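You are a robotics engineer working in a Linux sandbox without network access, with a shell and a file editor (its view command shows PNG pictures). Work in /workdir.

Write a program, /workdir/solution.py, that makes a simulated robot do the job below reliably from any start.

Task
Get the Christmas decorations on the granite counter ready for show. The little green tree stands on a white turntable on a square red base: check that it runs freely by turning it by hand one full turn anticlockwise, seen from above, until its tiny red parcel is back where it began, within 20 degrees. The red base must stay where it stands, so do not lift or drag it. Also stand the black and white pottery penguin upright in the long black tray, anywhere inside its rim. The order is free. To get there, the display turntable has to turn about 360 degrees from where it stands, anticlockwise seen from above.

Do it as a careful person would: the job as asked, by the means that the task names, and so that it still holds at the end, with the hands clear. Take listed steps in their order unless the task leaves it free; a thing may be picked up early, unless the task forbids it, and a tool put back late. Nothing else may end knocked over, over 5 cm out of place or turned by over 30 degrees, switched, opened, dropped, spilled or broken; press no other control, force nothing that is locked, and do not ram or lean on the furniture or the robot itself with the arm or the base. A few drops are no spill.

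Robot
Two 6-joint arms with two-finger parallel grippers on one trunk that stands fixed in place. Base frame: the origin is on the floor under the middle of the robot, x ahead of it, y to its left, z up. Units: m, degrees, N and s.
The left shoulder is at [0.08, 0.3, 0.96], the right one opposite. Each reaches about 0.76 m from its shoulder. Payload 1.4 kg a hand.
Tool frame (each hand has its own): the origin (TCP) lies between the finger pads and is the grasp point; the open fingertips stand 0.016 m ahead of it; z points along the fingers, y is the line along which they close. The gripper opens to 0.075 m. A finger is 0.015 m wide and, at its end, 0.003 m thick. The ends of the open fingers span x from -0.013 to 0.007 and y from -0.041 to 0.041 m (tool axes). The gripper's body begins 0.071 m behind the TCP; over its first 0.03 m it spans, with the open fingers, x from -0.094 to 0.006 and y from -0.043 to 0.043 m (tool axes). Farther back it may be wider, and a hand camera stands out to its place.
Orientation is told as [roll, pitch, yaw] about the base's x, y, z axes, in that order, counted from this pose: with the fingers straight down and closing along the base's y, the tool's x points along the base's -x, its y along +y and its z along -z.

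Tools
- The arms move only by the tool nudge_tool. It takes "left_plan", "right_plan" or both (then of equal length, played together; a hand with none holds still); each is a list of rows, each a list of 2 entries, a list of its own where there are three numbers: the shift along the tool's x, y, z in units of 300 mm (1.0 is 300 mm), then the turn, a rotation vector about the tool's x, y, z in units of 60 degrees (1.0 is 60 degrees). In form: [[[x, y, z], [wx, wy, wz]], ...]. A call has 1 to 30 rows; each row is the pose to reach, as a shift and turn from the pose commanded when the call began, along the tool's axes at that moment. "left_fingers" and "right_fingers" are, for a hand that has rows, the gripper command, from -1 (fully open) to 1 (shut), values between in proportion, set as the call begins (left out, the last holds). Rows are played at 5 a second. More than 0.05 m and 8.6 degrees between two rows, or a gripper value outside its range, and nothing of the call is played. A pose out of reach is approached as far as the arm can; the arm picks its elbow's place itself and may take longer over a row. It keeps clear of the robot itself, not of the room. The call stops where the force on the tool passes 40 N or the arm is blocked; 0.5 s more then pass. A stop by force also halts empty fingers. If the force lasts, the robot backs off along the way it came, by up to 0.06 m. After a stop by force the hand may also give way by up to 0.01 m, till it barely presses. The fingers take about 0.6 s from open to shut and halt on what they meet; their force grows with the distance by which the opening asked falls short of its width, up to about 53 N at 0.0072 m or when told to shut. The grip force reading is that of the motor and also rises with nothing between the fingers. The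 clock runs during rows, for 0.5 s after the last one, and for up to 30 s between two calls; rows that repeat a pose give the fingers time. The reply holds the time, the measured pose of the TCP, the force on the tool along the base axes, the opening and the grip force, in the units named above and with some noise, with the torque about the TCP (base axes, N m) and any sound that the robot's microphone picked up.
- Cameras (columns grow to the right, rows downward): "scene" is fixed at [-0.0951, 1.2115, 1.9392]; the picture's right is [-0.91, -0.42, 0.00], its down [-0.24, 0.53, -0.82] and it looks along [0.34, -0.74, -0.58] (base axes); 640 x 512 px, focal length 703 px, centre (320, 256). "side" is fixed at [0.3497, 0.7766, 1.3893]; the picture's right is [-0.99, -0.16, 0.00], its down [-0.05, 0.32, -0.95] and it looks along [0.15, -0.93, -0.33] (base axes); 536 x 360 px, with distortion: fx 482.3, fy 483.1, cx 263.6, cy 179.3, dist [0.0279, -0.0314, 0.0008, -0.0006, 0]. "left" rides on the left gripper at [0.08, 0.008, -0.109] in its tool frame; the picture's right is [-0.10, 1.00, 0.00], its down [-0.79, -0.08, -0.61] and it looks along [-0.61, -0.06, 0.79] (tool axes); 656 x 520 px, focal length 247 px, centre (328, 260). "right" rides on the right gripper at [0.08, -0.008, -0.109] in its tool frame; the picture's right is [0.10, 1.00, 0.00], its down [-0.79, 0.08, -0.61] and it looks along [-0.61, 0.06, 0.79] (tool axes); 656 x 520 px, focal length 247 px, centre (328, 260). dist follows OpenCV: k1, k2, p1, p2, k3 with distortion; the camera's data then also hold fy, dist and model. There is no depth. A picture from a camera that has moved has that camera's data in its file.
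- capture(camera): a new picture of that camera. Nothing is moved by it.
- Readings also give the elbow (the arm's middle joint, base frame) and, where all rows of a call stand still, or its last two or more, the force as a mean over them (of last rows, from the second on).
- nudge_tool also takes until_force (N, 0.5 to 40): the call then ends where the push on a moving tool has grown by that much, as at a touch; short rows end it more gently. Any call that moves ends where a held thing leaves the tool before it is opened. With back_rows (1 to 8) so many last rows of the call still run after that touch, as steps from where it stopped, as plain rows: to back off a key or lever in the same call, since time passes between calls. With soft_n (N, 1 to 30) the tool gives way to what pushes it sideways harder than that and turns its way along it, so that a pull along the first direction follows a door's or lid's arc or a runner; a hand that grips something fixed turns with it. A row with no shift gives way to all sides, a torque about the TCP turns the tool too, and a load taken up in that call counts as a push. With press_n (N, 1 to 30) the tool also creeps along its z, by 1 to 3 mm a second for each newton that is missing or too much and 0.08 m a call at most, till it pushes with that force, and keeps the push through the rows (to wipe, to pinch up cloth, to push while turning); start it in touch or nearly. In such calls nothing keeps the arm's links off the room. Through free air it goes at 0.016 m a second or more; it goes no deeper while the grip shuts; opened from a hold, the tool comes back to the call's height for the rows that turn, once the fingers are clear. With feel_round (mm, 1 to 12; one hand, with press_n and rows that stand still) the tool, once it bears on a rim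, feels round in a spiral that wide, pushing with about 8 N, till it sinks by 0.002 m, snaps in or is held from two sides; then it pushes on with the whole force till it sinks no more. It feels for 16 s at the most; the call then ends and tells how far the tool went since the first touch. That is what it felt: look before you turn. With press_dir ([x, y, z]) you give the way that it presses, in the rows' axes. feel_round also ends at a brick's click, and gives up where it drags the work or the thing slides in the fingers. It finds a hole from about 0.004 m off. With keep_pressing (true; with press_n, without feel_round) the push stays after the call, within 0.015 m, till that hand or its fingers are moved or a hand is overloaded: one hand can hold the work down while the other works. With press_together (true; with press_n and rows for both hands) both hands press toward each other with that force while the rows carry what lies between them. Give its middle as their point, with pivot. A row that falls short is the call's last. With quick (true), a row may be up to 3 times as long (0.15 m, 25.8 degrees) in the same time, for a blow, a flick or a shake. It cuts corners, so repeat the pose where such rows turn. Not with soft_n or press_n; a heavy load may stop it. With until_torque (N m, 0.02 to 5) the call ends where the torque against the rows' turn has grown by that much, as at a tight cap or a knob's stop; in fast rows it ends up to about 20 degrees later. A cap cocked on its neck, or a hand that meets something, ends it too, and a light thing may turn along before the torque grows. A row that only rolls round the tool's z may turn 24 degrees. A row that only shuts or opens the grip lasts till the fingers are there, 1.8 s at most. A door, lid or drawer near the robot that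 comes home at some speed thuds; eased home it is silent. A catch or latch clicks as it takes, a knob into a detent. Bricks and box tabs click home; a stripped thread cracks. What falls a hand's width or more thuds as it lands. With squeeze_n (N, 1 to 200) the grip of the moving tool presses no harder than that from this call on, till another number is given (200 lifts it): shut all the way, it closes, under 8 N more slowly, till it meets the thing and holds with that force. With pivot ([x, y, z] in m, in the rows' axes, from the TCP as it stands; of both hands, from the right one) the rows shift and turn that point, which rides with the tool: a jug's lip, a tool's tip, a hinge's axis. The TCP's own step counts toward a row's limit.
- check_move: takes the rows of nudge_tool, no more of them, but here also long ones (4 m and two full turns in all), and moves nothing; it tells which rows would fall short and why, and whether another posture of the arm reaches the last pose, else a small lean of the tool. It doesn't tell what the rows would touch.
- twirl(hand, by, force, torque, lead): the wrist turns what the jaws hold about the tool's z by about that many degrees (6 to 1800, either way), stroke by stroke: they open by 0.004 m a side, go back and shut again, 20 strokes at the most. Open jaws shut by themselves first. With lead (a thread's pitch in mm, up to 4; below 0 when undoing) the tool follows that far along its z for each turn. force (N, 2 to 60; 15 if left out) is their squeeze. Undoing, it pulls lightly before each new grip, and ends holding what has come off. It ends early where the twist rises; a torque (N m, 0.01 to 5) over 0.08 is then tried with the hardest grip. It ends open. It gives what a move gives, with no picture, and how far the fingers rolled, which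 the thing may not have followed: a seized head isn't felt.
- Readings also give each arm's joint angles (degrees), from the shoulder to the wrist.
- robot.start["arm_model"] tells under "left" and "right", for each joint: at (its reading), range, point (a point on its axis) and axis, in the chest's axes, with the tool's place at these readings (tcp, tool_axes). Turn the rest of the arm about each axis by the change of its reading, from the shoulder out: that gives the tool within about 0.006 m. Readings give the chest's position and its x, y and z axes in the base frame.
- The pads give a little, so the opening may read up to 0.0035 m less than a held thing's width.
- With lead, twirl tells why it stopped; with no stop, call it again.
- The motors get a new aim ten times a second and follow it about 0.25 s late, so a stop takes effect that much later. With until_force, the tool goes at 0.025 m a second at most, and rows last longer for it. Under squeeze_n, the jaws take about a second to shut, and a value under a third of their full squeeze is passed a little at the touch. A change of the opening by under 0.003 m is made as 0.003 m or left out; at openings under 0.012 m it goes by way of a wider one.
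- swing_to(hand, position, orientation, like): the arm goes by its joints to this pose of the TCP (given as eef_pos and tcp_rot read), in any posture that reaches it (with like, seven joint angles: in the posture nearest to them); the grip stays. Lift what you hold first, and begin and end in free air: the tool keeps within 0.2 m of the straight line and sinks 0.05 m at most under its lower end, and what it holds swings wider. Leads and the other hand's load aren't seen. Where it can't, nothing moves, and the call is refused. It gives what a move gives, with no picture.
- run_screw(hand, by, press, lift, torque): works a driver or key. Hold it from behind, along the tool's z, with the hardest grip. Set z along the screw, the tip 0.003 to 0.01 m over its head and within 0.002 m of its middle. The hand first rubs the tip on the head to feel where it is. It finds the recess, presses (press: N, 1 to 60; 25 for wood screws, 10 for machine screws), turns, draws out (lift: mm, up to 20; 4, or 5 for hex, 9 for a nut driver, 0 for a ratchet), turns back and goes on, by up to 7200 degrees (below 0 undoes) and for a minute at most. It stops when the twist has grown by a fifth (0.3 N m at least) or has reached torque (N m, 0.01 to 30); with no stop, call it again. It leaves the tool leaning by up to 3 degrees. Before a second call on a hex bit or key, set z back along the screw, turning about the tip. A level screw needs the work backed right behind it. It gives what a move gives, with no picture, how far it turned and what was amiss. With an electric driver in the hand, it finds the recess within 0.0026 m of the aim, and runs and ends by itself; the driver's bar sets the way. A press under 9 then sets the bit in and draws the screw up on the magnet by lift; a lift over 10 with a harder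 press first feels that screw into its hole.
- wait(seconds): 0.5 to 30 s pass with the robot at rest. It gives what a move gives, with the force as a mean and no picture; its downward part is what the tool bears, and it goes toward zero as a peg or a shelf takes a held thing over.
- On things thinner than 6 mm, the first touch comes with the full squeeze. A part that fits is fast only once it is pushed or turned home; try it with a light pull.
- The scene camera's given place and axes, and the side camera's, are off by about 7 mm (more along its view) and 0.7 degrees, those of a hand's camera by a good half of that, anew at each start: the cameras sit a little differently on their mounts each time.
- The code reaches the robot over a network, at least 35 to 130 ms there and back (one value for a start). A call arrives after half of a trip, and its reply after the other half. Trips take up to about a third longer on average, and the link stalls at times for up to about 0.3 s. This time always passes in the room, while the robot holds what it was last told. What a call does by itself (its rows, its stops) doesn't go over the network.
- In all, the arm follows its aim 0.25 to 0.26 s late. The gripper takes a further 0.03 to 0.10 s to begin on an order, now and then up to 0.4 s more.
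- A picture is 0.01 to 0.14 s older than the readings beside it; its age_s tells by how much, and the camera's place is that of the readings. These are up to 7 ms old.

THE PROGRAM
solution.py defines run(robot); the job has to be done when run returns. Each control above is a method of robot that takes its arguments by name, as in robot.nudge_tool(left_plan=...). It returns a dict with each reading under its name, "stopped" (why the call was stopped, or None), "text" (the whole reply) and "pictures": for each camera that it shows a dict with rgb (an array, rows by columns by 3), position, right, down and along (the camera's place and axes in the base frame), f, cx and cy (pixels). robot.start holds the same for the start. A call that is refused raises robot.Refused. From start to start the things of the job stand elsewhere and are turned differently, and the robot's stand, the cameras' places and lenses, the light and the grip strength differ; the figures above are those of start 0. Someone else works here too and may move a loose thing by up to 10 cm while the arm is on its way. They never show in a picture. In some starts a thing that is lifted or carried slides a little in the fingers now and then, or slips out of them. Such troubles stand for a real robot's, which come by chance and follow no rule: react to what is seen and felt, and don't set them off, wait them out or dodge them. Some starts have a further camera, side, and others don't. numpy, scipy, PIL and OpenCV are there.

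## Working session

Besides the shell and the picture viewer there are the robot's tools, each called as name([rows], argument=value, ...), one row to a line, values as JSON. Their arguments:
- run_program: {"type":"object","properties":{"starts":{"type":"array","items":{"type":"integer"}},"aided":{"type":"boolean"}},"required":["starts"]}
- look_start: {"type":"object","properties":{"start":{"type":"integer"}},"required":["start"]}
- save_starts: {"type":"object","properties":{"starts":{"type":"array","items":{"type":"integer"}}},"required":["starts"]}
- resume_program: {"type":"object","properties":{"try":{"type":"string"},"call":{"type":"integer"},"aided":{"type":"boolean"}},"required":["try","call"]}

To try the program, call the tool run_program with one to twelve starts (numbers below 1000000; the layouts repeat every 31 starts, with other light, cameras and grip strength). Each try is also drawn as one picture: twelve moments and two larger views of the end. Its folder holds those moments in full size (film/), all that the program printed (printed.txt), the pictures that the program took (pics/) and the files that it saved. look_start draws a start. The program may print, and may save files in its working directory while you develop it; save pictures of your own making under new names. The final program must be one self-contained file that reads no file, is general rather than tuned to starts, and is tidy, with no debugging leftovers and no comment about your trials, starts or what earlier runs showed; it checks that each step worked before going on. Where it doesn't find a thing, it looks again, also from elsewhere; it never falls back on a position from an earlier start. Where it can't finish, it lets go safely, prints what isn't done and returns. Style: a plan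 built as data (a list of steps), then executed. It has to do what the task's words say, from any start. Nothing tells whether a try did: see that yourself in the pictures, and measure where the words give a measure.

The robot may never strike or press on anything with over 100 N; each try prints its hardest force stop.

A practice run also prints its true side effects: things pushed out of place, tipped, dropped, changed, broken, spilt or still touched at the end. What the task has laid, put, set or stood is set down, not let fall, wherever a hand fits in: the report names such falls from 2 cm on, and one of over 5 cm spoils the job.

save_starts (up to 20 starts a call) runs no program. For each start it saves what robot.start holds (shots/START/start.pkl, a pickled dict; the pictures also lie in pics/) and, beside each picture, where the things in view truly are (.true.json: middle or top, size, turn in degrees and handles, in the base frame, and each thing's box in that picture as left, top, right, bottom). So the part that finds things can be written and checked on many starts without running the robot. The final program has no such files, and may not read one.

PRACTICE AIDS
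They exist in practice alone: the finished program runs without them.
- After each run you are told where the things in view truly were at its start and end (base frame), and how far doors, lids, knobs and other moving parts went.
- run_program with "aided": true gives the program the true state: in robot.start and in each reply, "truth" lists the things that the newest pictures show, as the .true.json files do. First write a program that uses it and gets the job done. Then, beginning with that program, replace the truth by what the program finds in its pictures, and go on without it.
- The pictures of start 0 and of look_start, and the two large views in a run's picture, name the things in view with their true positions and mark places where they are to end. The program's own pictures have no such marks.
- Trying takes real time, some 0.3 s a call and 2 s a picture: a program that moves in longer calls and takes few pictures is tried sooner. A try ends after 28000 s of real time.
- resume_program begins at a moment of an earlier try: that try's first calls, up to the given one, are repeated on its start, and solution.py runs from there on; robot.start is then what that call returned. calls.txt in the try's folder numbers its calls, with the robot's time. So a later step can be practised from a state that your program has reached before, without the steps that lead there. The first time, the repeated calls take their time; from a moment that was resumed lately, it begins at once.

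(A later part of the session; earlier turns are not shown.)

```bash
cd /workdir; cat /tmp/v8.txt | cut -c1-200 | head -170
```

```text
004_start1#{'lef d 0.39 rel  -58 dyaw    3 q 0.89 l 0.79 head [ 0.6594 -0.0163  1.0437] t 2.7 dr 6 post err [ -36. -242.] q 0.68 l 0.44 dz 3
004_start1#{'lef d 0.27 rel  -59 dyaw    3 q 0.80 l 0.61 head [ 0.6553 -0.0184  1.0462] t 2.9
004_start1#{'lef d 0.21 rel  -60 dyaw    4 q 0.73 l 0.51 head [ 0.6512 -0.0195  1.047 ] t 3.2
004_start3#{'lef d 0.38 rel  -44 dyaw   -0 q 0.90 l 0.89 head [0.6828 0.0036 1.043 ] t 2.5 dr -2 post err [-7. -4.] q 0.99 l 0.63 dz 5
004_start3#{'lef d 0.28 rel  -46 dyaw   -1 q 0.88 l 0.59 head [0.6788 0.0038 1.044 ] t 2.6
004_start3#{'lef d 0.22 rel  -48 dyaw   -1 q 0.87 l 0.36 head [0.6751 0.0048 1.0448] t 2.8
004_start5#{'lef d 0.38 rel -107 dyaw   18 q 0.82 l 0.72 head [0.6951 0.0004 1.0313] t 2.8 dr -47 post err [-33. -16.] q 1.00 l 0.49 dz 11
004_start5#{'lef d 0.27 rel -107 dyaw   -1 q 0.79 l 0.39 head [ 0.6874 -0.0062  1.0353] t 3.0
004_start5#{'lef d 0.21 rel -107 dyaw    7 q 0.77 l 0.36 head [ 0.6883 -0.0047  1.0363] t 3.0
004_start7#{'lef d 0.39 rel  -20 dyaw   -0 q 0.92 l 0.84 head [ 0.7414 -0.1613  1.0359] t 2.8 dr -19 post err [-21.  -6.] q 0.90 l 0.74 dz 8
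004_start7#{'lef d 0.27 rel  -21 dyaw   -0 q 0.89 l 0.69 head [ 0.7377 -0.1624  1.0381] t 3.0
004_start7#{'lef d 0.21 rel  -21 dyaw   -0 q 0.92 l 0.30 head [ 0.7356 -0.1637  1.039 ] t 2.6
004_start8#{'lef d 0.37 rel  122 dyaw    6 q 0.89 l 0.98 head [ 0.6964 -0.0834  1.0423] t 2.7 dr -6 post err [-156.  313.] q 0.79 l 0.73 dz 57
004_start8#{'lef d 0.27 rel  122 dyaw  109 q 0.90 l 0.91 head [ 0.6901 -0.0892  1.0443] t 2.8
004_start8#{'lef d 0.20 rel  122 dyaw  123 q 0.83 l 0.73 head [ 0.6877 -0.0895  1.044 ] t 2.7
004_start11#{'le d 0.37 rel  -87 dyaw    6 q 0.90 l 0.81 head [ 0.6865 -0.1523  1.0254] t 2.8 dr 2 post err [ 1. -2.] q 0.82 l 0.59 dz -40
004_start11#{'le d 0.27 rel  -87 dyaw    3 q 0.87 l 0.63 head [ 0.6792 -0.1556  1.0308] t 3.0
004_start11#{'le d 0.21 rel  -87 dyaw    5 q 0.94 l 0.62 head [ 0.6776 -0.1568  1.0323] t 2.8
004_start13#{'le d 0.60 rel  -30 dyaw    6 q 0.96 l 0.47 head [0.7309 0.074  0.9893] t 2.2 dr 25 post err [-7. -4.] q 0.99 l 0.59 dz 8
004_start13#{'le d 0.29 rel  -27 dyaw    3 q 0.91 l 0.76 head [0.7295 0.0536 1.0147] t 3.1
004_start13#{'le d 0.20 rel   -8 dyaw    2 q 0.95 l 0.54 head [ 0.7298 -0.0003  1.0208] t 3.3
004_start14#{'le d 0.37 rel  131 dyaw   95 q 0.92 l 0.95 head [0.6921 0.037  1.0693] t 2.7 dr -8 post err [ 7. -3.] q 0.98 l 0.43 dz -2
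004_start14#{'le d 0.27 rel  130 dyaw   99 q 0.86 l 0.56 head [0.6851 0.0341 1.0662] t 2.4
004_start14#{'le d 0.21 rel  129 dyaw  117 q 0.88 l 0.50 head [0.6786 0.0311 1.065 ] t 2.5
004_start16#{'le d 0.39 rel   46 dyaw    1 q 0.89 l 1.00 head [0.6769 0.1026 1.0446] t 2.5 dr -8 post err [  5. -11.] q 0.84 l 0.70 dz -1
004_start16#{'le d 0.28 rel   46 dyaw    1 q 0.83 l 0.76 head [0.6723 0.0984 1.0456] t 3.1
004_start16#{'le d 0.23 rel   44 dyaw    0 q 0.85 l 0.43 head [0.6697 0.0969 1.0459] t 3.3
004_start20#{'le d 0.37 rel  118 dyaw  -26 q 0.91 l 0.94 head [ 0.6963 -0.1218  1.044 ] t 2.7 dr -11 post err [-9. -8.] q 0.98 l 0.58 dz 9
004_start20#{'le d 0.27 rel  118 dyaw  122 q 0.93 l 0.90 head [ 0.6907 -0.1252  1.0447] t 2.6
004_start20#{'le d 0.20 rel  117 dyaw  125 q 0.90 l 0.57 head [ 0.6874 -0.1274  1.0451] t 2.5
004_start26#{'le d 0.36 rel  -90 dyaw   -5 q 0.88 l 0.74 head [ 0.7564 -0.0131  1.0724] t 2.7 dr -21 post err [ 8. -0.] q 1.00 l 0.37 dz -5
004_start26#{'le d 0.26 rel  -90 dyaw    7 q 0.79 l 0.51 head [ 0.7431 -0.0118  1.0566] t 2.7
004_start26#{'le d 0.20 rel  -91 dyaw   13 q 0.76 l 0.41 head [ 0.7388 -0.0105  1.0555] t 2.8
004_start30#{'le d 0.38 rel  154 dyaw -179 q 0.78 l 0.82 head [ 0.6846 -0.1299  1.0193] t 2.6 dr 9 post err [45. 20.] q 0.87 l 0.59 dz -29
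004_start30#{'le d 0.27 rel  153 dyaw -179 q 0.70 l 0.67 head [ 0.6787 -0.1294  1.0253] t 2.6
004_start30#{'le d 0.21 rel  152 dyaw   -1 q 0.89 l 0.54 head [ 0.6749 -0.1292  1.0278] t 2.7
006_start1#510   d 0.51 rel  -55 dyaw    3 q 0.94 l 0.55 head [ 0.6716 -0.0164  1.0503] t 2.3 dr 12 post err [10. -0.] q 0.98 l 0.43 dz 5
006_start1#512   d 0.44 rel  -46 dyaw    0 q 0.92 l 0.81 head [ 0.6624 -0.0155  1.0357] t 2.5 dr 10 post err [34.  2.] q 0.91 l 0.71 dz -13
006_start1#514   d 0.25 rel  -39 dyaw   -1 q 0.87 l 0.76 head [ 0.6554 -0.0196  1.0415] t 3.0
006_start1#516   d 0.20 rel  -39 dyaw   -1 q 0.85 l 0.25 head [ 0.6536 -0.0222  1.042 ] t 2.7
006_start1#518   d 0.17 rel  -39 dyaw   -1 q 0.85 l 0.37 head [ 0.6527 -0.0243  1.0421] t 2.6
006_start1#528   d 0.48 rel  -55 dyaw    4 q 0.91 l 0.69 head [ 0.6727 -0.0155  1.0496] t 2.0 dr 59 post err [92. 37.] q 0.78 l 0.41 dz -69
006_start1#530   d 0.47 rel  -46 dyaw    2 q 0.91 l 0.76 head [ 0.6684 -0.0116  1.0323] t 2.6 dr 18 post err [45.  4.] q 0.89 l 0.72 dz -20
006_start1#532   d 0.25 rel  -38 dyaw   -1 q 0.86 l 0.47 head [ 0.6549 -0.0197  1.0418] t 2.8
006_start1#536   d 0.18 rel  -40 dyaw   -1 q 0.87 l 0.32 head [ 0.6525 -0.0236  1.0422] t 2.8
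006_start1#538   d 0.14 rel  -40 dyaw   -1 q 0.82 l 0.32 head [ 0.6507 -0.0259  1.0428] t 2.9
006_start11#510  d 0.47 rel  -80 dyaw    5 q 0.91 l 0.86 head [ 0.6964 -0.1479  1.0227] t 2.3 dr 13 post err [-56. 533.] q 0.82 l 0.69 dz 60
006_start11#512  d 0.46 rel  -85 dyaw    6 q 0.93 l 0.86 head [ 0.6892 -0.1499  1.0225] t 2.3 dr 8 post err [-94. 473.] q 0.82 l 0.70 dz 81
006_start11#514  d 0.24 rel  -78 dyaw    3 q 0.80 l 0.62 head [ 0.6795 -0.1541  1.0313] t 2.7
006_start11#516  d 0.20 rel  -76 dyaw    2 q 0.79 l 0.52 head [ 0.6803 -0.1571  1.0322] t 2.7
006_start11#518  d 0.18 rel  -78 dyaw    2 q 0.76 l 0.65 head [ 0.6788 -0.1567  1.033 ] t 2.3
006_start11#520  d 0.13 rel  -81 dyaw    1 q 0.70 l 0.46 head [ 0.6769 -0.156   1.0343] t 2.7
006_start11#530  d 0.14 rel  -75 dyaw    3 q 0.78 l 0.38 head [ 0.6617 -0.1598  1.0725] t 2.5
006_start11#541  d 0.36 rel  -77 dyaw    5 q 0.74 l 0.85 head [ 0.5653 -0.1578  1.0297] t 2.5 dr 5 post err [0. 2.] q 0.88 l 0.57 dz -1
006_start16#510  d 0.57 rel   46 dyaw    1 q 0.93 l 0.74 head [0.69   0.1107 1.0394] t 2.3 dr 18 post err [52.  5.] q 1.00 l 0.54 dz -26
006_start16#514  d 0.45 rel   84 dyaw   -3 q 0.85 l 0.87 head [0.6797 0.0945 1.033 ] t 2.4 dr 4 post err [ 44. -29.] q 1.00 l 0.70 dz -25
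006_start16#516  d 0.27 rel   95 dyaw  -12 q 0.85 l 0.61 head [0.6891 0.0339 1.0342] t 2.6
006_start16#522  d 0.55 rel   53 dyaw   -3 q 0.95 l 0.89 head [0.6932 0.0233 1.0457] t 2.4 dr -2 post err [25.  2.] q 1.00 l 0.55 dz -13
006_start16#526  d 0.47 rel   91 dyaw   -4 q 0.93 l 0.87 head [0.6985 0.0167 1.0331] t 2.5 dr 2 post err [ 16. -13.] q 1.00 l 0.67 dz -10
006_start16#528  d 0.24 rel   95 dyaw   -3 q 0.78 l 0.64 head [0.6933 0.0175 1.035 ] t 2.4
006_start16#530  d 0.20 rel   96 dyaw  -19 q 0.71 l 0.42 head [0.6913 0.0162 1.0362] t 2.6
006_start16#532  d 0.18 rel   96 dyaw  -19 q 0.64 l 0.54 head [0.6905 0.0168 1.0361] t 2.5
006_start16#534  d 0.14 rel  115 dyaw  -14 q 0.57 l 0.64 head [0.694  0.0106 1.0363] t 2.6
006_start16#542  d 0.53 rel   75 dyaw    1 q 0.97 l 1.00 head [0.7082 0.0215 1.0422] t 2.4 dr 23 post err [41.  7.] q 1.00 l 0.54 dz -16
008_start1#50    d 0.50 rel  -54 dyaw    3 q 0.89 l 0.78 head [ 0.6715 -0.0171  1.0505] t 2.3 dr 13 post err [34.  9.] q 1.00 l 0.38 dz -20
008_start1#52    d 0.45 rel  -46 dyaw    1 q 0.90 l 0.77 head [ 0.6602 -0.0159  1.0366] t 2.3 dr 26 post err [50. 10.] q 0.92 l 0.73 dz -38
008_start1#54    d 0.27 rel  -30 dyaw   -0 q 0.93 l 0.44 head [ 0.6559 -0.0151  1.0406] t 2.6
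008_start1#60    d 0.50 rel  -55 dyaw    3 q 0.91 l 0.55 head [ 0.6708 -0.0168  1.05  ] t 2.3 dr 11 post err [61. 16.] q 0.93 l 0.41 dz -21
008_start1#62    d 0.44 rel  -46 dyaw    2 q 0.88 l 0.91 head [ 0.6661 -0.0139  1.034 ] t 2.3 dr 17 post err [36.  2.] q 0.89 l 0.72 dz -14
008_start1#64    d 0.25 rel  -40 dyaw   -0 q 0.92 l 0.74 head [ 0.6555 -0.0184  1.0424] t 2.6
008_start1#66    d 0.19 rel  -39 dyaw   -1 q 0.84 l 0.26 head [ 0.6535 -0.0225  1.0431] t 2.7
008_start1#68    d 0.14 rel  -37 dyaw   -1 q 0.79 l 0.41 head [ 0.6501 -0.0265  1.0428] t 2.7
008_start1#70    d 0.14 rel  -38 dyaw   -1 q 0.71 l 0.50 head [ 0.6509 -0.0275  1.0433] t 2.6
008_start1#74    d 0.14 rel  -40 dyaw   -1 q 0.80 l 0.38 head [ 0.6503 -0.0251  1.0446] t 2.4
008_start5#50    d 0.52 rel -106 dyaw   22 q 0.97 l 0.92 head [0.6986 0.004  1.0273] t 2.2 dr 16 post err [-108.  425.] q 0.74 l 0.43 dz 83
008_start5#52    d 0.47 rel  -98 dyaw   18 q 0.96 l 0.99 head [ 0.6952 -0.0008  1.0312] t 2.5 dr 4 post err [18.  1.] q 1.00 l 0.67 dz -8
008_start5#54    d 0.24 rel  -86 dyaw    2 q 0.95 l 0.48 head [ 0.6934 -0.0097  1.0356] t 2.6
008_start5#56    d 0.19 rel  -88 dyaw    9 q 0.91 l 0.47 head [ 0.6891 -0.0086  1.0369] t 2.5
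008_start5#58    d 0.13 rel  -86 dyaw    1 q 0.74 l 0.68 head [ 0.6846 -0.01    1.0372] t 2.8
008_start5#60    d 0.14 rel  -87 dyaw   12 q 0.70 l 0.56 head [ 0.6841 -0.0092  1.0382] t 2.6
008_start5#62    d 0.13 rel  -87 dyaw   12 q 0.73 l 0.67 head [ 0.6833 -0.01    1.0376] t 2.3
008_start5#66    d 0.13 rel  -87 dyaw   13 q 0.78 l 0.50 head [ 0.6847 -0.0101  1.0674] t 2.9
008_start5#69    d 0.14 rel  -84 dyaw   10 q 0.70 l 0.43 head [ 0.5611 -0.0083  1.064 ] t 2.6
008_start5#71    d 0.14 rel  -86 dyaw   10 q 0.70 l 0.49 head [ 0.5532 -0.0108  1.0698] t 3.0
008_start7#50    d 0.53 rel  -13 dyaw   -0 q 0.99 l 0.75 head [ 0.75   -0.1616  1.0304] t 2.4 dr 15 post err [53. -6.] q 0.86 l 0.83 dz -29
008_start7#52    d 0.47 rel  -18 dyaw    0 q 0.92 l 0.76 head [ 0.7481 -0.1615  1.0337] t 2.6 dr 11 post err [71. -3.] q 0.91 l 0.81 dz -44
008_start7#54    d 0.23 rel  -13 dyaw   -0 q 0.94 l 0.51 head [ 0.7369 -0.16    1.0387] t 2.6
008_start7#56    d 0.19 rel  -10 dyaw   -0 q 0.94 l 0.53 head [ 0.7349 -0.1652  1.0391] t 2.6
008_start7#58    d 0.13 rel  -11 dyaw   -0 q 0.86 l 0.36 head [ 0.7325 -0.1662  1.0395] t 2.7
008_start7#62    d 0.13 rel  -13 dyaw   -0 q 0.82 l 0.39 head [ 0.7327 -0.1672  1.0394] t 2.5
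008_start7#74    d 0.53 rel  -20 dyaw    1 q 0.96 l 0.85 head [ 0.7501 -0.159   1.0316] t 2.4 dr 14 post err [93. -7.] q 0.93 l 0.88 dz -48
008_start7#76    d 0.48 rel  -25 dyaw    2 q 0.94 l 0.78 head [ 0.7497 -0.1601  1.0332] t 2.5 dr 9 post err [10. -2.] q 0.93 l 0.68 dz -10
008_start7#78    d 0.23 rel  -29 dyaw    1 q 0.93 l 0.47 head [ 0.737  -0.1609  1.039 ] t 2.7
008_start7#80    d 0.19 rel  -29 dyaw    1 q 0.90 l 0.38 head [ 0.735  -0.1608  1.0397] t 2.6
008_start11#50   d 0.47 rel  -80 dyaw    5 q 0.93 l 0.85 head [ 0.6963 -0.1478  1.0231] t 2.6 dr 15 post err [-55. 533.] q 0.82 l 0.71 dz 58
008_start11#52   d 0.47 rel  -85 dyaw    6 q 0.92 l 0.83 head [ 0.6928 -0.1493  1.0216] t 2.3 dr 10 post err [34. -4.] q 0.94 l 0.60 dz -18
008_start11#54   d 0.24 rel  -77 dyaw    2 q 0.89 l 0.58 head [ 0.68   -0.1549  1.0311] t 2.5
008_start11#56   d 0.20 rel  -77 dyaw  -14 q 0.68 l 0.51 head [ 0.678  -0.1576  1.0325] t 2.5
008_start11#58   d 0.14 rel  -76 dyaw    2 q 0.70 l 0.51 head [ 0.678  -0.1568  1.034 ] t 2.2
008_start11#62   d 0.14 rel  -74 dyaw    2 q 0.78 l 0.50 head [ 0.6745 -0.1566  1.0657] t 2.4
008_start11#65   d 0.14 rel  -75 dyaw    2 q 0.74 l 0.54 head [ 0.5583 -0.1599  1.059 ] t 2.7
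008_start11#67   d 0.14 rel  -75 dyaw    2 q 0.76 l 0.52 head [ 0.5554 -0.1593  1.0686] t 2.7
008_start11#73   d 0.14 rel  -74 dyaw    2 q 0.71 l 0.58 head [ 0.5535 -0.1613  1.037 ] t 2.9
008_start11#77   d 0.36 rel  -80 dyaw    3 q 0.77 l 0.86 head [ 0.558  -0.1578  1.0324] t 2.3 dr -5 post err [14.  0.] q 0.87 l 0.64 dz -7
008_start16#50   d 0.57 rel   46 dyaw    1 q 0.94 l 0.71 head [0.6839 0.1066 1.0413] t 1.9 dr 12 post err [26.  0.] q 1.00 l 0.54 dz -13
008_start16#54   d 0.45 rel   84 dyaw   -2 q 0.83 l 0.85 head [0.6814 0.0937 1.0323] t 2.3 dr 5 post err [ 14. -13.] q 0.97 l 0.67 dz -8
008_start16#56   d 0.25 rel   80 dyaw   -1 q 0.94 l 0.56 head [0.6728 0.0961 1.035 ] t 2.2
008_start16#58   d 0.22 rel   58 dyaw    1 q 0.96 l 0.68 head [0.6647 0.1881 1.0363] t 2.6
008_start16#64   d 0.63 rel   40 dyaw    0 q 0.88 l 0.39 head [0.6813 0.2051 1.038 ] t 2.2 dr 35 post err [71. 16.] q 1.00 l 0.54 dz -28
008_start16#68   d 0.46 rel   73 dyaw   -1 q 0.82 l 0.79 head [0.6737 0.1891 1.0336] t 2.0 dr 4 post err [ 56. -35.] q 1.00 l 0.70 dz -32
008_start16#70   d 0.25 rel   63 dyaw   -1 q 0.93 l 0.67 head [0.6649 0.1888 1.0353] t 2.6
008_start16#72   d 0.20 rel   64 dyaw   -0 q 0.89 l 0.76 head [0.6646 0.1879 1.0354] t 2.5
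008_start16#74   d 0.15 rel   63 dyaw    1 q 0.83 l 0.62 head [0.6635 0.1862 1.036 ] t 2.3
009_start1#60    d 0.44 rel  -45 dyaw    2 q 0.87 l 0.87 head [ 0.6601 -0.0155  1.0357] t 2.3 dr 9 post err [26. -0.] q 0.91 l 0.68 dz -7
009_start1#62    d 0.26 rel  -40 dyaw   -0 q 0.91 l 0.75 head [ 0.6551 -0.0182  1.0421] t 2.4
009_start1#64    d 0.19 rel  -39 dyaw   -1 q 0.88 l 0.24 head [ 0.6533 -0.0225  1.0429] t 2.3
009_start1#66    d 0.13 rel  -37 dyaw   -1 q 0.78 l 0.45 head [ 0.6503 -0.0265  1.0427] t 2.1
009_start1#81    d 0.39 rel  -64 dyaw   -3 q 0.81 l 0.89 head [ 0.5586 -0.0014  1.0554] t 2.2 dr 2 post err [36.  7.] q 1.00 l 0.44 dz -36
009_start2#63    d 0.50 rel  -18 dyaw    0 q 0.95 l 0.93 head [ 0.6928 -0.0575  1.0055] t 1.9 dr 11 post err [-105.  422.] q 0.69 l 0.43 dz 79
009_start2#65    d 0.47 rel  -15 dyaw   -1 q 0.92 l 0.84 head [ 0.6893 -0.0589  1.011 ] t 2.1 dr 5 post err [11. -0.] q 1.00 l 0.82 dz -9
009_start2#67    d 0.23 rel   -6 dyaw   -2 q 0.89 l 0.45 head [ 0.6857 -0.0477  1.0216] t 2.5
009_start2#69    d 0.26 rel    1 dyaw   -3 q 0.92 l 0.61 head [ 0.7559 -0.0578  1.0227] t 2.0
009_start2#75    d 0.55 rel  -15 dyaw    0 q 0.86 l 0.59 head [ 0.7599 -0.0693  1.0056] t 1.9 dr 2 post err [7. 2.] q 1.00 l 0.75 dz -8
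009_start2#77    d 0.54 rel  -12 dyaw    0 q 0.92 l 0.90 head [ 0.768  -0.0665  1.0071] t 2.3 dr 11 post err [-0.  1.] q 1.00 l 0.88 dz -5
009_start2#79    d 0.23 rel  -24 dyaw   -2 q 0.78 l 0.43 head [ 0.7596 -0.0523  1.018 ] t 2.4
009_start2#86    d 0.54 rel  -15 dyaw   -1 q 0.87 l 0.63 head [ 0.7496 -0.0715  1.0098] t 2.3 dr -9 post err [8. 2.] q 1.00 l 0.74 dz -9
009_start2#88    d 0.54 rel  -12 dyaw   -1 q 0.86 l 0.94 head [ 0.7648 -0.0671  1.0086] t 2.1 dr 7 post err [1. 1.] q 1.00 l 0.87 dz -5
009_start2#90    d 0.23 rel  -24 dyaw   -2 q 0.76 l 0.39 head [ 0.7594 -0.0525  1.018 ] t 2.1
009_start7#50    d 0.54 rel  -13 dyaw    0 q 0.98 l 0.79 head [ 0.7499 -0.1603  1.0312] t 2.1 dr 17 post err [49. -5.] q 0.90 l 0.80 dz -27
009_start7#52    d 0.48 rel  -17 dyaw    1 q 0.92 l 0.79 head [ 0.7504 -0.161   1.0324] t 2.7 dr 13 post err [72. -3.] q 0.87 l 0.83 dz -44
009_start7#54    d 0.26 rel  -24 dyaw    0 q 0.93 l 0.40 head [ 0.7485 -0.1064  1.0413] t 2.2
009_start7#62    d 0.51 rel  -13 dyaw   -1 q 0.97 l 0.96 head [ 0.766  -0.0668  1.0383] t 2.4 dr 2 post err [ 7. -3.] q 1.00 l 0.77 dz -9
009_start7#64    d 0.22 rel   -6 dyaw    1 q 0.96 l 0.43 head [ 0.7565 -0.0646  1.0408] t 2.4
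009_start7#66    d 0.17 rel   -3 dyaw    0 q 0.84 l 0.38 head [ 0.757  -0.0694  1.0406] t 2.1
009_start7#68    d 0.12 rel   -4 dyaw    1 q 0.66 l 0.55 head [ 0.7556 -0.0708  1.041 ] t 2.5
009_start7#72    d 0.14 rel   -8 dyaw    1 q 0.80 l 0.41 head [ 0.7559 -0.0719  1.0405] t 2.5
009_start10#63   d 0.52 rel -153 dyaw  161 q 0.78 l 0.98 head [0.7233 0.0141 1.0128] t 1.9 dr 41 post err [-91. 452.] q 0.70 l 0.40 dz 83
009_start10#65   d 0.49 rel -144 dyaw -129 q 0.87 l 0.92 head [ 0.6882 -0.0045  1.0249] t 2.4 dr 13 post err [17.  4.] q 1.00 l 0.87 dz -10
009_start10#67   d 0.27 rel -134 dyaw -133 q 0.85 l 0.54 head [ 0.6962 -0.01    1.0294] t 2.2
009_start10#69   d 0.19 rel -135 dyaw   -0 q 0.90 l 0.44 head [ 0.693  -0.0108  1.0323] t 2.3
009_start10#71   d 0.13 rel -135 dyaw   57 q 0.70 l 0.76 head [ 0.6879 -0.013   1.0328] t 2.5
009_start10#75   d 0.13 rel -137 dyaw   56 q 0.69 l 0.40 head [ 0.6897 -0.0125  1.0626] t 2.6
009_start10#87   d 0.44 rel -163 dyaw   74 q 0.71 l 0.88 head [0.5632 0.0015 1.032 ] t 2.3 dr -12 post err [29.  4.] q 1.00 l 0.57 dz -13
009_start25#62   d 0.52 rel -108 dyaw   24 q 0.91 l 0.83 head [ 0.7603 -0.1438  1.0231] t 1.9 dr 19 post err [-113.  459.] q 0.91 l 0.52 dz 55
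009_start25#64   d 0.47 rel -108 dyaw   18 q 0.87 l 0.88 head [ 0.7546 -0.1489  1.025 ] t 2.1 dr 10 post err [-101.  458.] q 0.80 l 0.55 dz 55
009_start25#66   d 0.24 rel -104 dyaw   15 q 0.82 l 0.53 head [ 0.7514 -0.1556  1.0318] t 2.5
009_start25#68   d 0.18 rel -106 dyaw -131 q 0.89 l 0.61 head [ 0.7455 -0.1557  1.0339] t 2.4
009_start25#70   d 0.13 rel -103 dyaw    7 q 0.83 l 0.76 head [ 0.7415 -0.1576  1.0346] t 2.3
009_start25#76   d 0.13 rel -105 dyaw    6 q 0.83 l 0.75 head [ 0.7411 -0.1589  1.0626] t 2.4
009_start25#78   d 0.13 rel -105 dyaw    6 q 0.71 l 0.58 head [ 0.6084 -0.1556  1.0669] t 1.6
009_start25#88   d 0.40 rel -111 dyaw -126 q 0.76 l 0.88 head [ 0.6177 -0.1463  1.0296] t 2.4 dr 3 post err [-59. 533.] q 0.90 l 0.53 dz 31
009_start26#59   d 0.46 rel  -79 dyaw    5 q 0.96 l 0.83 head [ 0.7584 -0.0151  1.0636] t 2.1 dr 15 post err [61. 11.] q 0.95 l 0.73 dz -31
009_start26#61   d 0.25 rel  -75 dyaw   -2 q 0.98 l 0.72 head [0.7787 0.0271 1.0604] t 2.3
009_start26#67   d 0.62 rel  -83 dyaw    4 q 1.00 l 0.95 head [0.8232 0.0332 1.0623] t 2.0 dr 8 post err [38. 12.] q 1.00 l 0.42 dz -20
009_start26#71   d 0.51 rel  -52 dyaw   -0 q 0.97 l 0.68 head [0.7931 0.0361 1.009 ] t 1.9 dr 17 post err [21. -5.] q 1.00 l 0.79 dz -19
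009_start26#73   d 0.28 rel  -50 dyaw   -0 q 0.84 l 0.35 head [0.7996 0.0383 1.0164] t 1.4
009_start26#79   d 0.64 rel  -83 dyaw    4 q 1.00 l 0.90 head [0.8224 0.033  1.0619] t 1.9 dr 6 post err [38. 12.] q 1.00 l 0.45 dz -20
009_start26#83   d 0.50 rel  -52 dyaw   -0 q 0.91 l 0.70 head [0.8009 0.0349 1.0022] t 2.0 dr 26 post err [ 37. -12.] q 1.00 l 0.80 dz -30
009_start26#85   d 0.28 rel  -50 dyaw   -6 q 0.66 l 0.38 head [0.8176 0.0333 1.0179] t 1.9
009_start26#91   d 0.64 rel  -83 dyaw    4 q 0.98 l 0.90 head [0.8234 0.0342 1.0619] t 1.9 dr 8 post err [40. 12.] q 1.00 l 0.38 dz -20
009_start26#95   d 0.51 rel  -52 dyaw    1 q 0.97 l 0.71 head [0.7946 0.0358 1.0124] t 2.0 dr 17 post err [24. -6.] q 0.97 l 0.76 dz -21
```

View /workdir/start0/pics/000_scene.png

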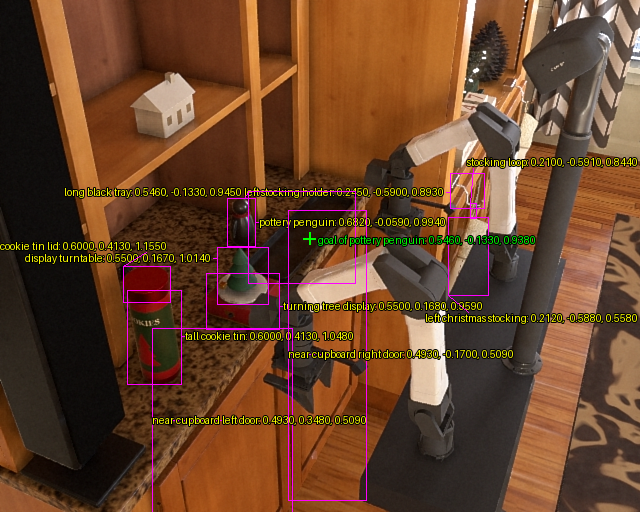

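```bash
cd /workdir; cat ds.py; ls runs; ls runs/009_start7 runs/009_start7/pics | head -50; cat runs/009_start7/out.txt | cut -c1-220 | tail -50
```

```text
import pickle,glob,numpy as np,cv2
def logs(pat):
    for d in sorted(glob.glob(f'/workdir/runs/{pat}'),key=lambda d:(d.split('_start')[0],int(d.split('start')[1]))):
        try: yield d,pickle.load(open(d+'/log.pkl','rb'))
        except FileNotFoundError: pass
def tr(r,name):
    for x in r.get('truth') or []:
        if x['name']==name: return x
def sheet(ims,out,cols=4,size=None):
    h=max(i.shape[0] for i in ims);w=max(i.shape[1] for i in ims)
    W=np.zeros((h*((len(ims)+cols-1)//cols),w*cols,3),np.uint8)
    for k,i in enumerate(ims): W[(k//cols)*h:(k//cols)*h+i.shape[0],(k%cols)*w:(k%cols)*w+i.shape[1]]=i
    cv2.imwrite(out,W[...,::-1])
003_start0
004_start1
004_start11
004_start13
004_start14
004_start16
004_start20
004_start26
004_start3
004_start30
004_start5
004_start7
004_start8
005_start1
006_start1
006_start11
006_start16
006_start26
007_start1
008_start1
008_start11
008_start16
008_start26
008_start5
008_start7
009_start1
009_start10
009_start2
009_start25
009_start26
009_start7
010_start13
runs/009_start7:
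calls.txt
film
film.png
log.pkl
out.txt
pics
printed.txt
solution.py
start.pkl

runs/009_start7/pics:
000_left.json
000_left.png
000_right.json
000_right.png
000_scene.json
000_scene.png
000_side.json
000_side.png
003_left.json
003_left.png
006_left.json
006_left.png
008_left.json
008_left.png
010_left.json
010_left.png
013_left.json
013_left.png
015_left.json
015_left.png
019_left.json
019_left.png
022_left.json
022_left.png
024_left.json
024_left.png
028_left.json
028_left.png
031_left.json
031_left.png
033_left.json
033_left.png
037_left.json
037_left.png
040_left.json
040_left.png
042_left.json
042_left.png
    find tray: NONE | true [0.601, -0.233, 0.945] -90.0 0
>>> Survey: can't find the penguin and the tray.
#114 t=224.7 withdraw/park_all/park l at [0.312  0.2703 1.006 ] dip 78 az 0 lag [2.  0.3 6. ] [ 0.1 -1.5 -0.1] F [-1.5, -0.8, 0.0] w 0.0 g 0.1 el 102.3 
#115 t=225.7 survey/seek/bring r at [ 0.3106 -0.2092  1.0018] dip 79 az -0 lag [0.6 0.8 1.8] [-0.2 -0.7  0.6] F [-0.5, 0.9, 1.4] w 0.0 g 13.1 el 99.9 
#116 t=228.3 survey/seek/bring r at [ 0.377  -0.1695  1.1437] dip 46 az 12 lag [-3.   0.5 -6.3] [ 0.1  1.1 -0.2] F [0.9, -1.7, -1.1] w 0.0 g 13.5 el 80.0 
    find penguin: NONE | true [0.637, -0.077, 0.978] -71.0 81
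    find tray: [ 0.6034 -0.2273  0.9338] tilt 2 q 0.84 l 0.69 | true [0.601, -0.233, 0.945] -90.0 0
#118 t=231.6 survey/seek/bring r at [ 0.4001 -0.0507  1.1735] dip 45 az 25 lag [ 0.1 -0.7  3.5] [ 0.4 -0.2 -0.4] F [-0.7, -1.4, -0.6] w 0.0 g 13.7 el 49.5 
    find penguin: NONE | true [0.637, -0.077, 0.978] -71.0 81
    find tray: [ 0.6099 -0.2216  0.9194] tilt 2 q 0.87 l 0.20 | true [0.601, -0.233, 0.945] -90.0 0
#120 t=235.4 survey/seek/bring r at [ 0.4103 -0.1768  1.1207] dip 46 az 0 lag [0.3 3.2 0.7] [-0.2  0.6  0.6] F [2.7, 1.2, 2.6] w 0.0 g 13.0 el 81.7 
    find penguin: NONE | true [0.637, -0.077, 0.978] -71.0 81
    find tray: [ 0.6047 -0.2306  0.9345] tilt 2 q 0.87 l 0.72 | true [0.601, -0.233, 0.945] -90.0 0
#122 t=239.5 survey/seek/bring/park r at [ 0.3118 -0.209   1.004 ] dip 79 az 1 lag [1.8 1.  4. ] [ 0.2 -1.   0.3] F [0.1, 0.9, 1.5] w 0.0 g 13.0 el 99.5 
#123 t=240.5 survey/seek/bring l at [0.3117 0.2705 1.0055] dip 79 az 0 lag [1.7 0.5 5.5] [ 0.1 -1.4 -0.1] F [-1.8, 0.2, 0.9] w 0.0 g 0.0 el 102.3 
#124 t=242.8 survey/seek/bring l at [0.3798 0.2416 1.1474] dip 46 az -5 lag [-0.2  1.6 -2.6] [-0.2  0.7 -0. ] F [-0.2, 0.6, -2.6] w 0.0 g 0.1 el 82.8 
    find penguin: NONE | true [0.637, -0.077, 0.978] -71.0 81
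    find tray: [ 0.6028 -0.2523  0.9437] tilt 2 q 0.79 l 0.27 | true [0.601, -0.233, 0.945] -90.0 0
#126 t=245.9 survey/seek/bring l at [0.3998 0.1206 1.1738] dip 44 az -20 lag [-0.2  0.6  3.8] [-0.2 -1.  -0.2] F [-2.8, 3.0, -4.0] w 0.0 g 0.0 el 62.8 
    find penguin: NONE | true [0.637, -0.077, 0.978] -71.0 81
    find tray: [ 0.5993 -0.2488  0.9401] tilt 2 q 0.76 l 0.65 | true [0.601, -0.233, 0.945] -90.0 0
#128 t=249.8 survey/seek/bring l at [0.4008 0.2966 1.1215] dip 45 az 10 lag [ 0.8 -3.4  1.5] [ 0.1 -0.3 -0.3] F [2.5, -1.3, 2.5] w 0.0 g 0.1 el 89.9 
    find penguin: NONE | true [0.637, -0.077, 0.978] -71.0 81
    find tray: NONE | true [0.601, -0.233, 0.945] -90.0 0
>>> Survey: can't find the penguin and the tray.
#130 t=253.7 withdraw/park_all/park l at [0.3137 0.2708 1.0041] dip 78 az 0 lag [3.7 0.8 4.1] [ 0.1 -1.5 -0.3] F [0.1, 0.6, 0.4] w 0.0 g 0.2 el 102.4 
#131 t=254.7 survey/seek/bring r at [ 0.3117 -0.2094  1.0034] dip 79 az 1 lag [1.7 0.6 3.4] [ 0.1 -0.9  0.2] F [1.1, -0.1, 1.3] w 0.0 g 13.4 el 99.7 
#132 t=257.3 survey/seek/bring r at [ 0.3777 -0.1706  1.1451] dip 46 az 12 lag [-2.3 -0.6 -4.9] [-0.1  0.8 -0. ] F [-0.1, -0.6, -0.6] w 0.0 g 13.4 el 80.0 
    find penguin: NONE | true [0.637, -0.077, 0.978] -71.0 81
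    find tray: [ 0.6034 -0.2274  0.9342] tilt 2 q 0.85 l 0.69 | true [0.601, -0.233, 0.945] -90.0 0
#134 t=260.6 survey/seek/bring r at [ 0.3983 -0.0527  1.1737] dip 44 az 25 lag [-1.7 -2.7  3.7] [ 0.4 -0.5 -0.4] F [-2.6, -3.6, -5.4] w 0.0 g 13.6 el 50.7 
    find penguin: NONE | true [0.637, -0.077, 0.978] -71.0 81
    find tray: [ 0.6291 -0.2155  0.9049] tilt 5 q 0.86 l 0.20 | true [0.601, -0.233, 0.945] -90.0 0
#136 t=264.5 survey/seek/bring r at [ 0.4089 -0.1757  1.1197] dip 45 az 0 lag [-1.1  4.3 -0.3] [-0.4  0.5  0.7] F [2.6, 2.2, 3.5] w 0.0 g 13.2 el 82.2 
    find penguin: NONE | true [0.637, -0.077, 0.978] -71.0 81
    find tray: [ 0.6048 -0.2308  0.9346] tilt 2 q 0.86 l 0.68 | true [0.601, -0.233, 0.945] -90.0 0
#138 t=268.6 survey/seek/bring/park r at [ 0.3106 -0.2099  1.0017] dip 79 az 1 lag [0.6 0.1 1.7] [ 0.1 -0.7  0.4] F [-2.9, 0.6, 0.3] w 0.0 g 13.2 el 100.2 
#139 t=269.6 survey/seek/bring l at [0.3131 0.2709 1.0035] dip 79 az 0 lag [3.1 0.9 3.5] [ 0.1 -1.3 -0.2] F [-0.2, -0.5, 0.0] w 0.0 g 0.0 el 102.5 
#140 t=272.0 survey/seek/bring l at [0.3789 0.2401 1.1464] dip 46 az -5 lag [-1.1  0.1 -3.6] [-0.1  0.8  0.1] F [0.2, 0.2, -3.0] w 0.0 g 0.0 el 83.1 
    find penguin: NONE | true [0.637, -0.077, 0.978] -71.0 81
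    find tray: [ 0.6021 -0.2507  0.9444] tilt 2 q 0.76 l 0.26 | true [0.601, -0.233, 0.945] -90.0 0
#142 t=275.0 survey/seek/bring l at [0.3978 0.1213 1.1747] dip 44 az -20 lag [-2.2  1.3  4.7] [-0.3 -1.  -0. ] F [-3.7, 3.3, -4.2] w 0.0 g 0.0 el 62.9 
    find penguin: NONE | true [0.637, -0.077, 0.978] -71.0 81
    find tray: [ 0.5977 -0.2479  0.941 ] tilt 2 q 0.77 l 0.74 | true [0.601, -0.233, 0.945] -90.0 0
#144 t=278.3 survey/seek/bring l at [0.4001 0.2991 1.1222] dip 45 az 10 lag [ 0.1 -0.9  2.2] [ 0.3  0.  -0.3] F [2.1, -0.4, 2.9] w 0.0 g 0.1 el 89.5 
    find penguin: NONE | true [0.637, -0.077, 0.978] -71.0 81
    find tray: NONE | true [0.601, -0.233, 0.945] -90.0 0
>>> Survey: can't find the penguin and the tray.
#146 t=282.4 withdraw/park_all/park l at [0.3129 0.269  1.0055] dip 78 az 2 lag [ 2.9 -1.   5.5] [ 0.4 -1.5 -0.2] F [0.8, -1.2, 1.3] w 0.0 g 0.1 el 102.2 
>>> Not done: stand the penguin in the tray.
```

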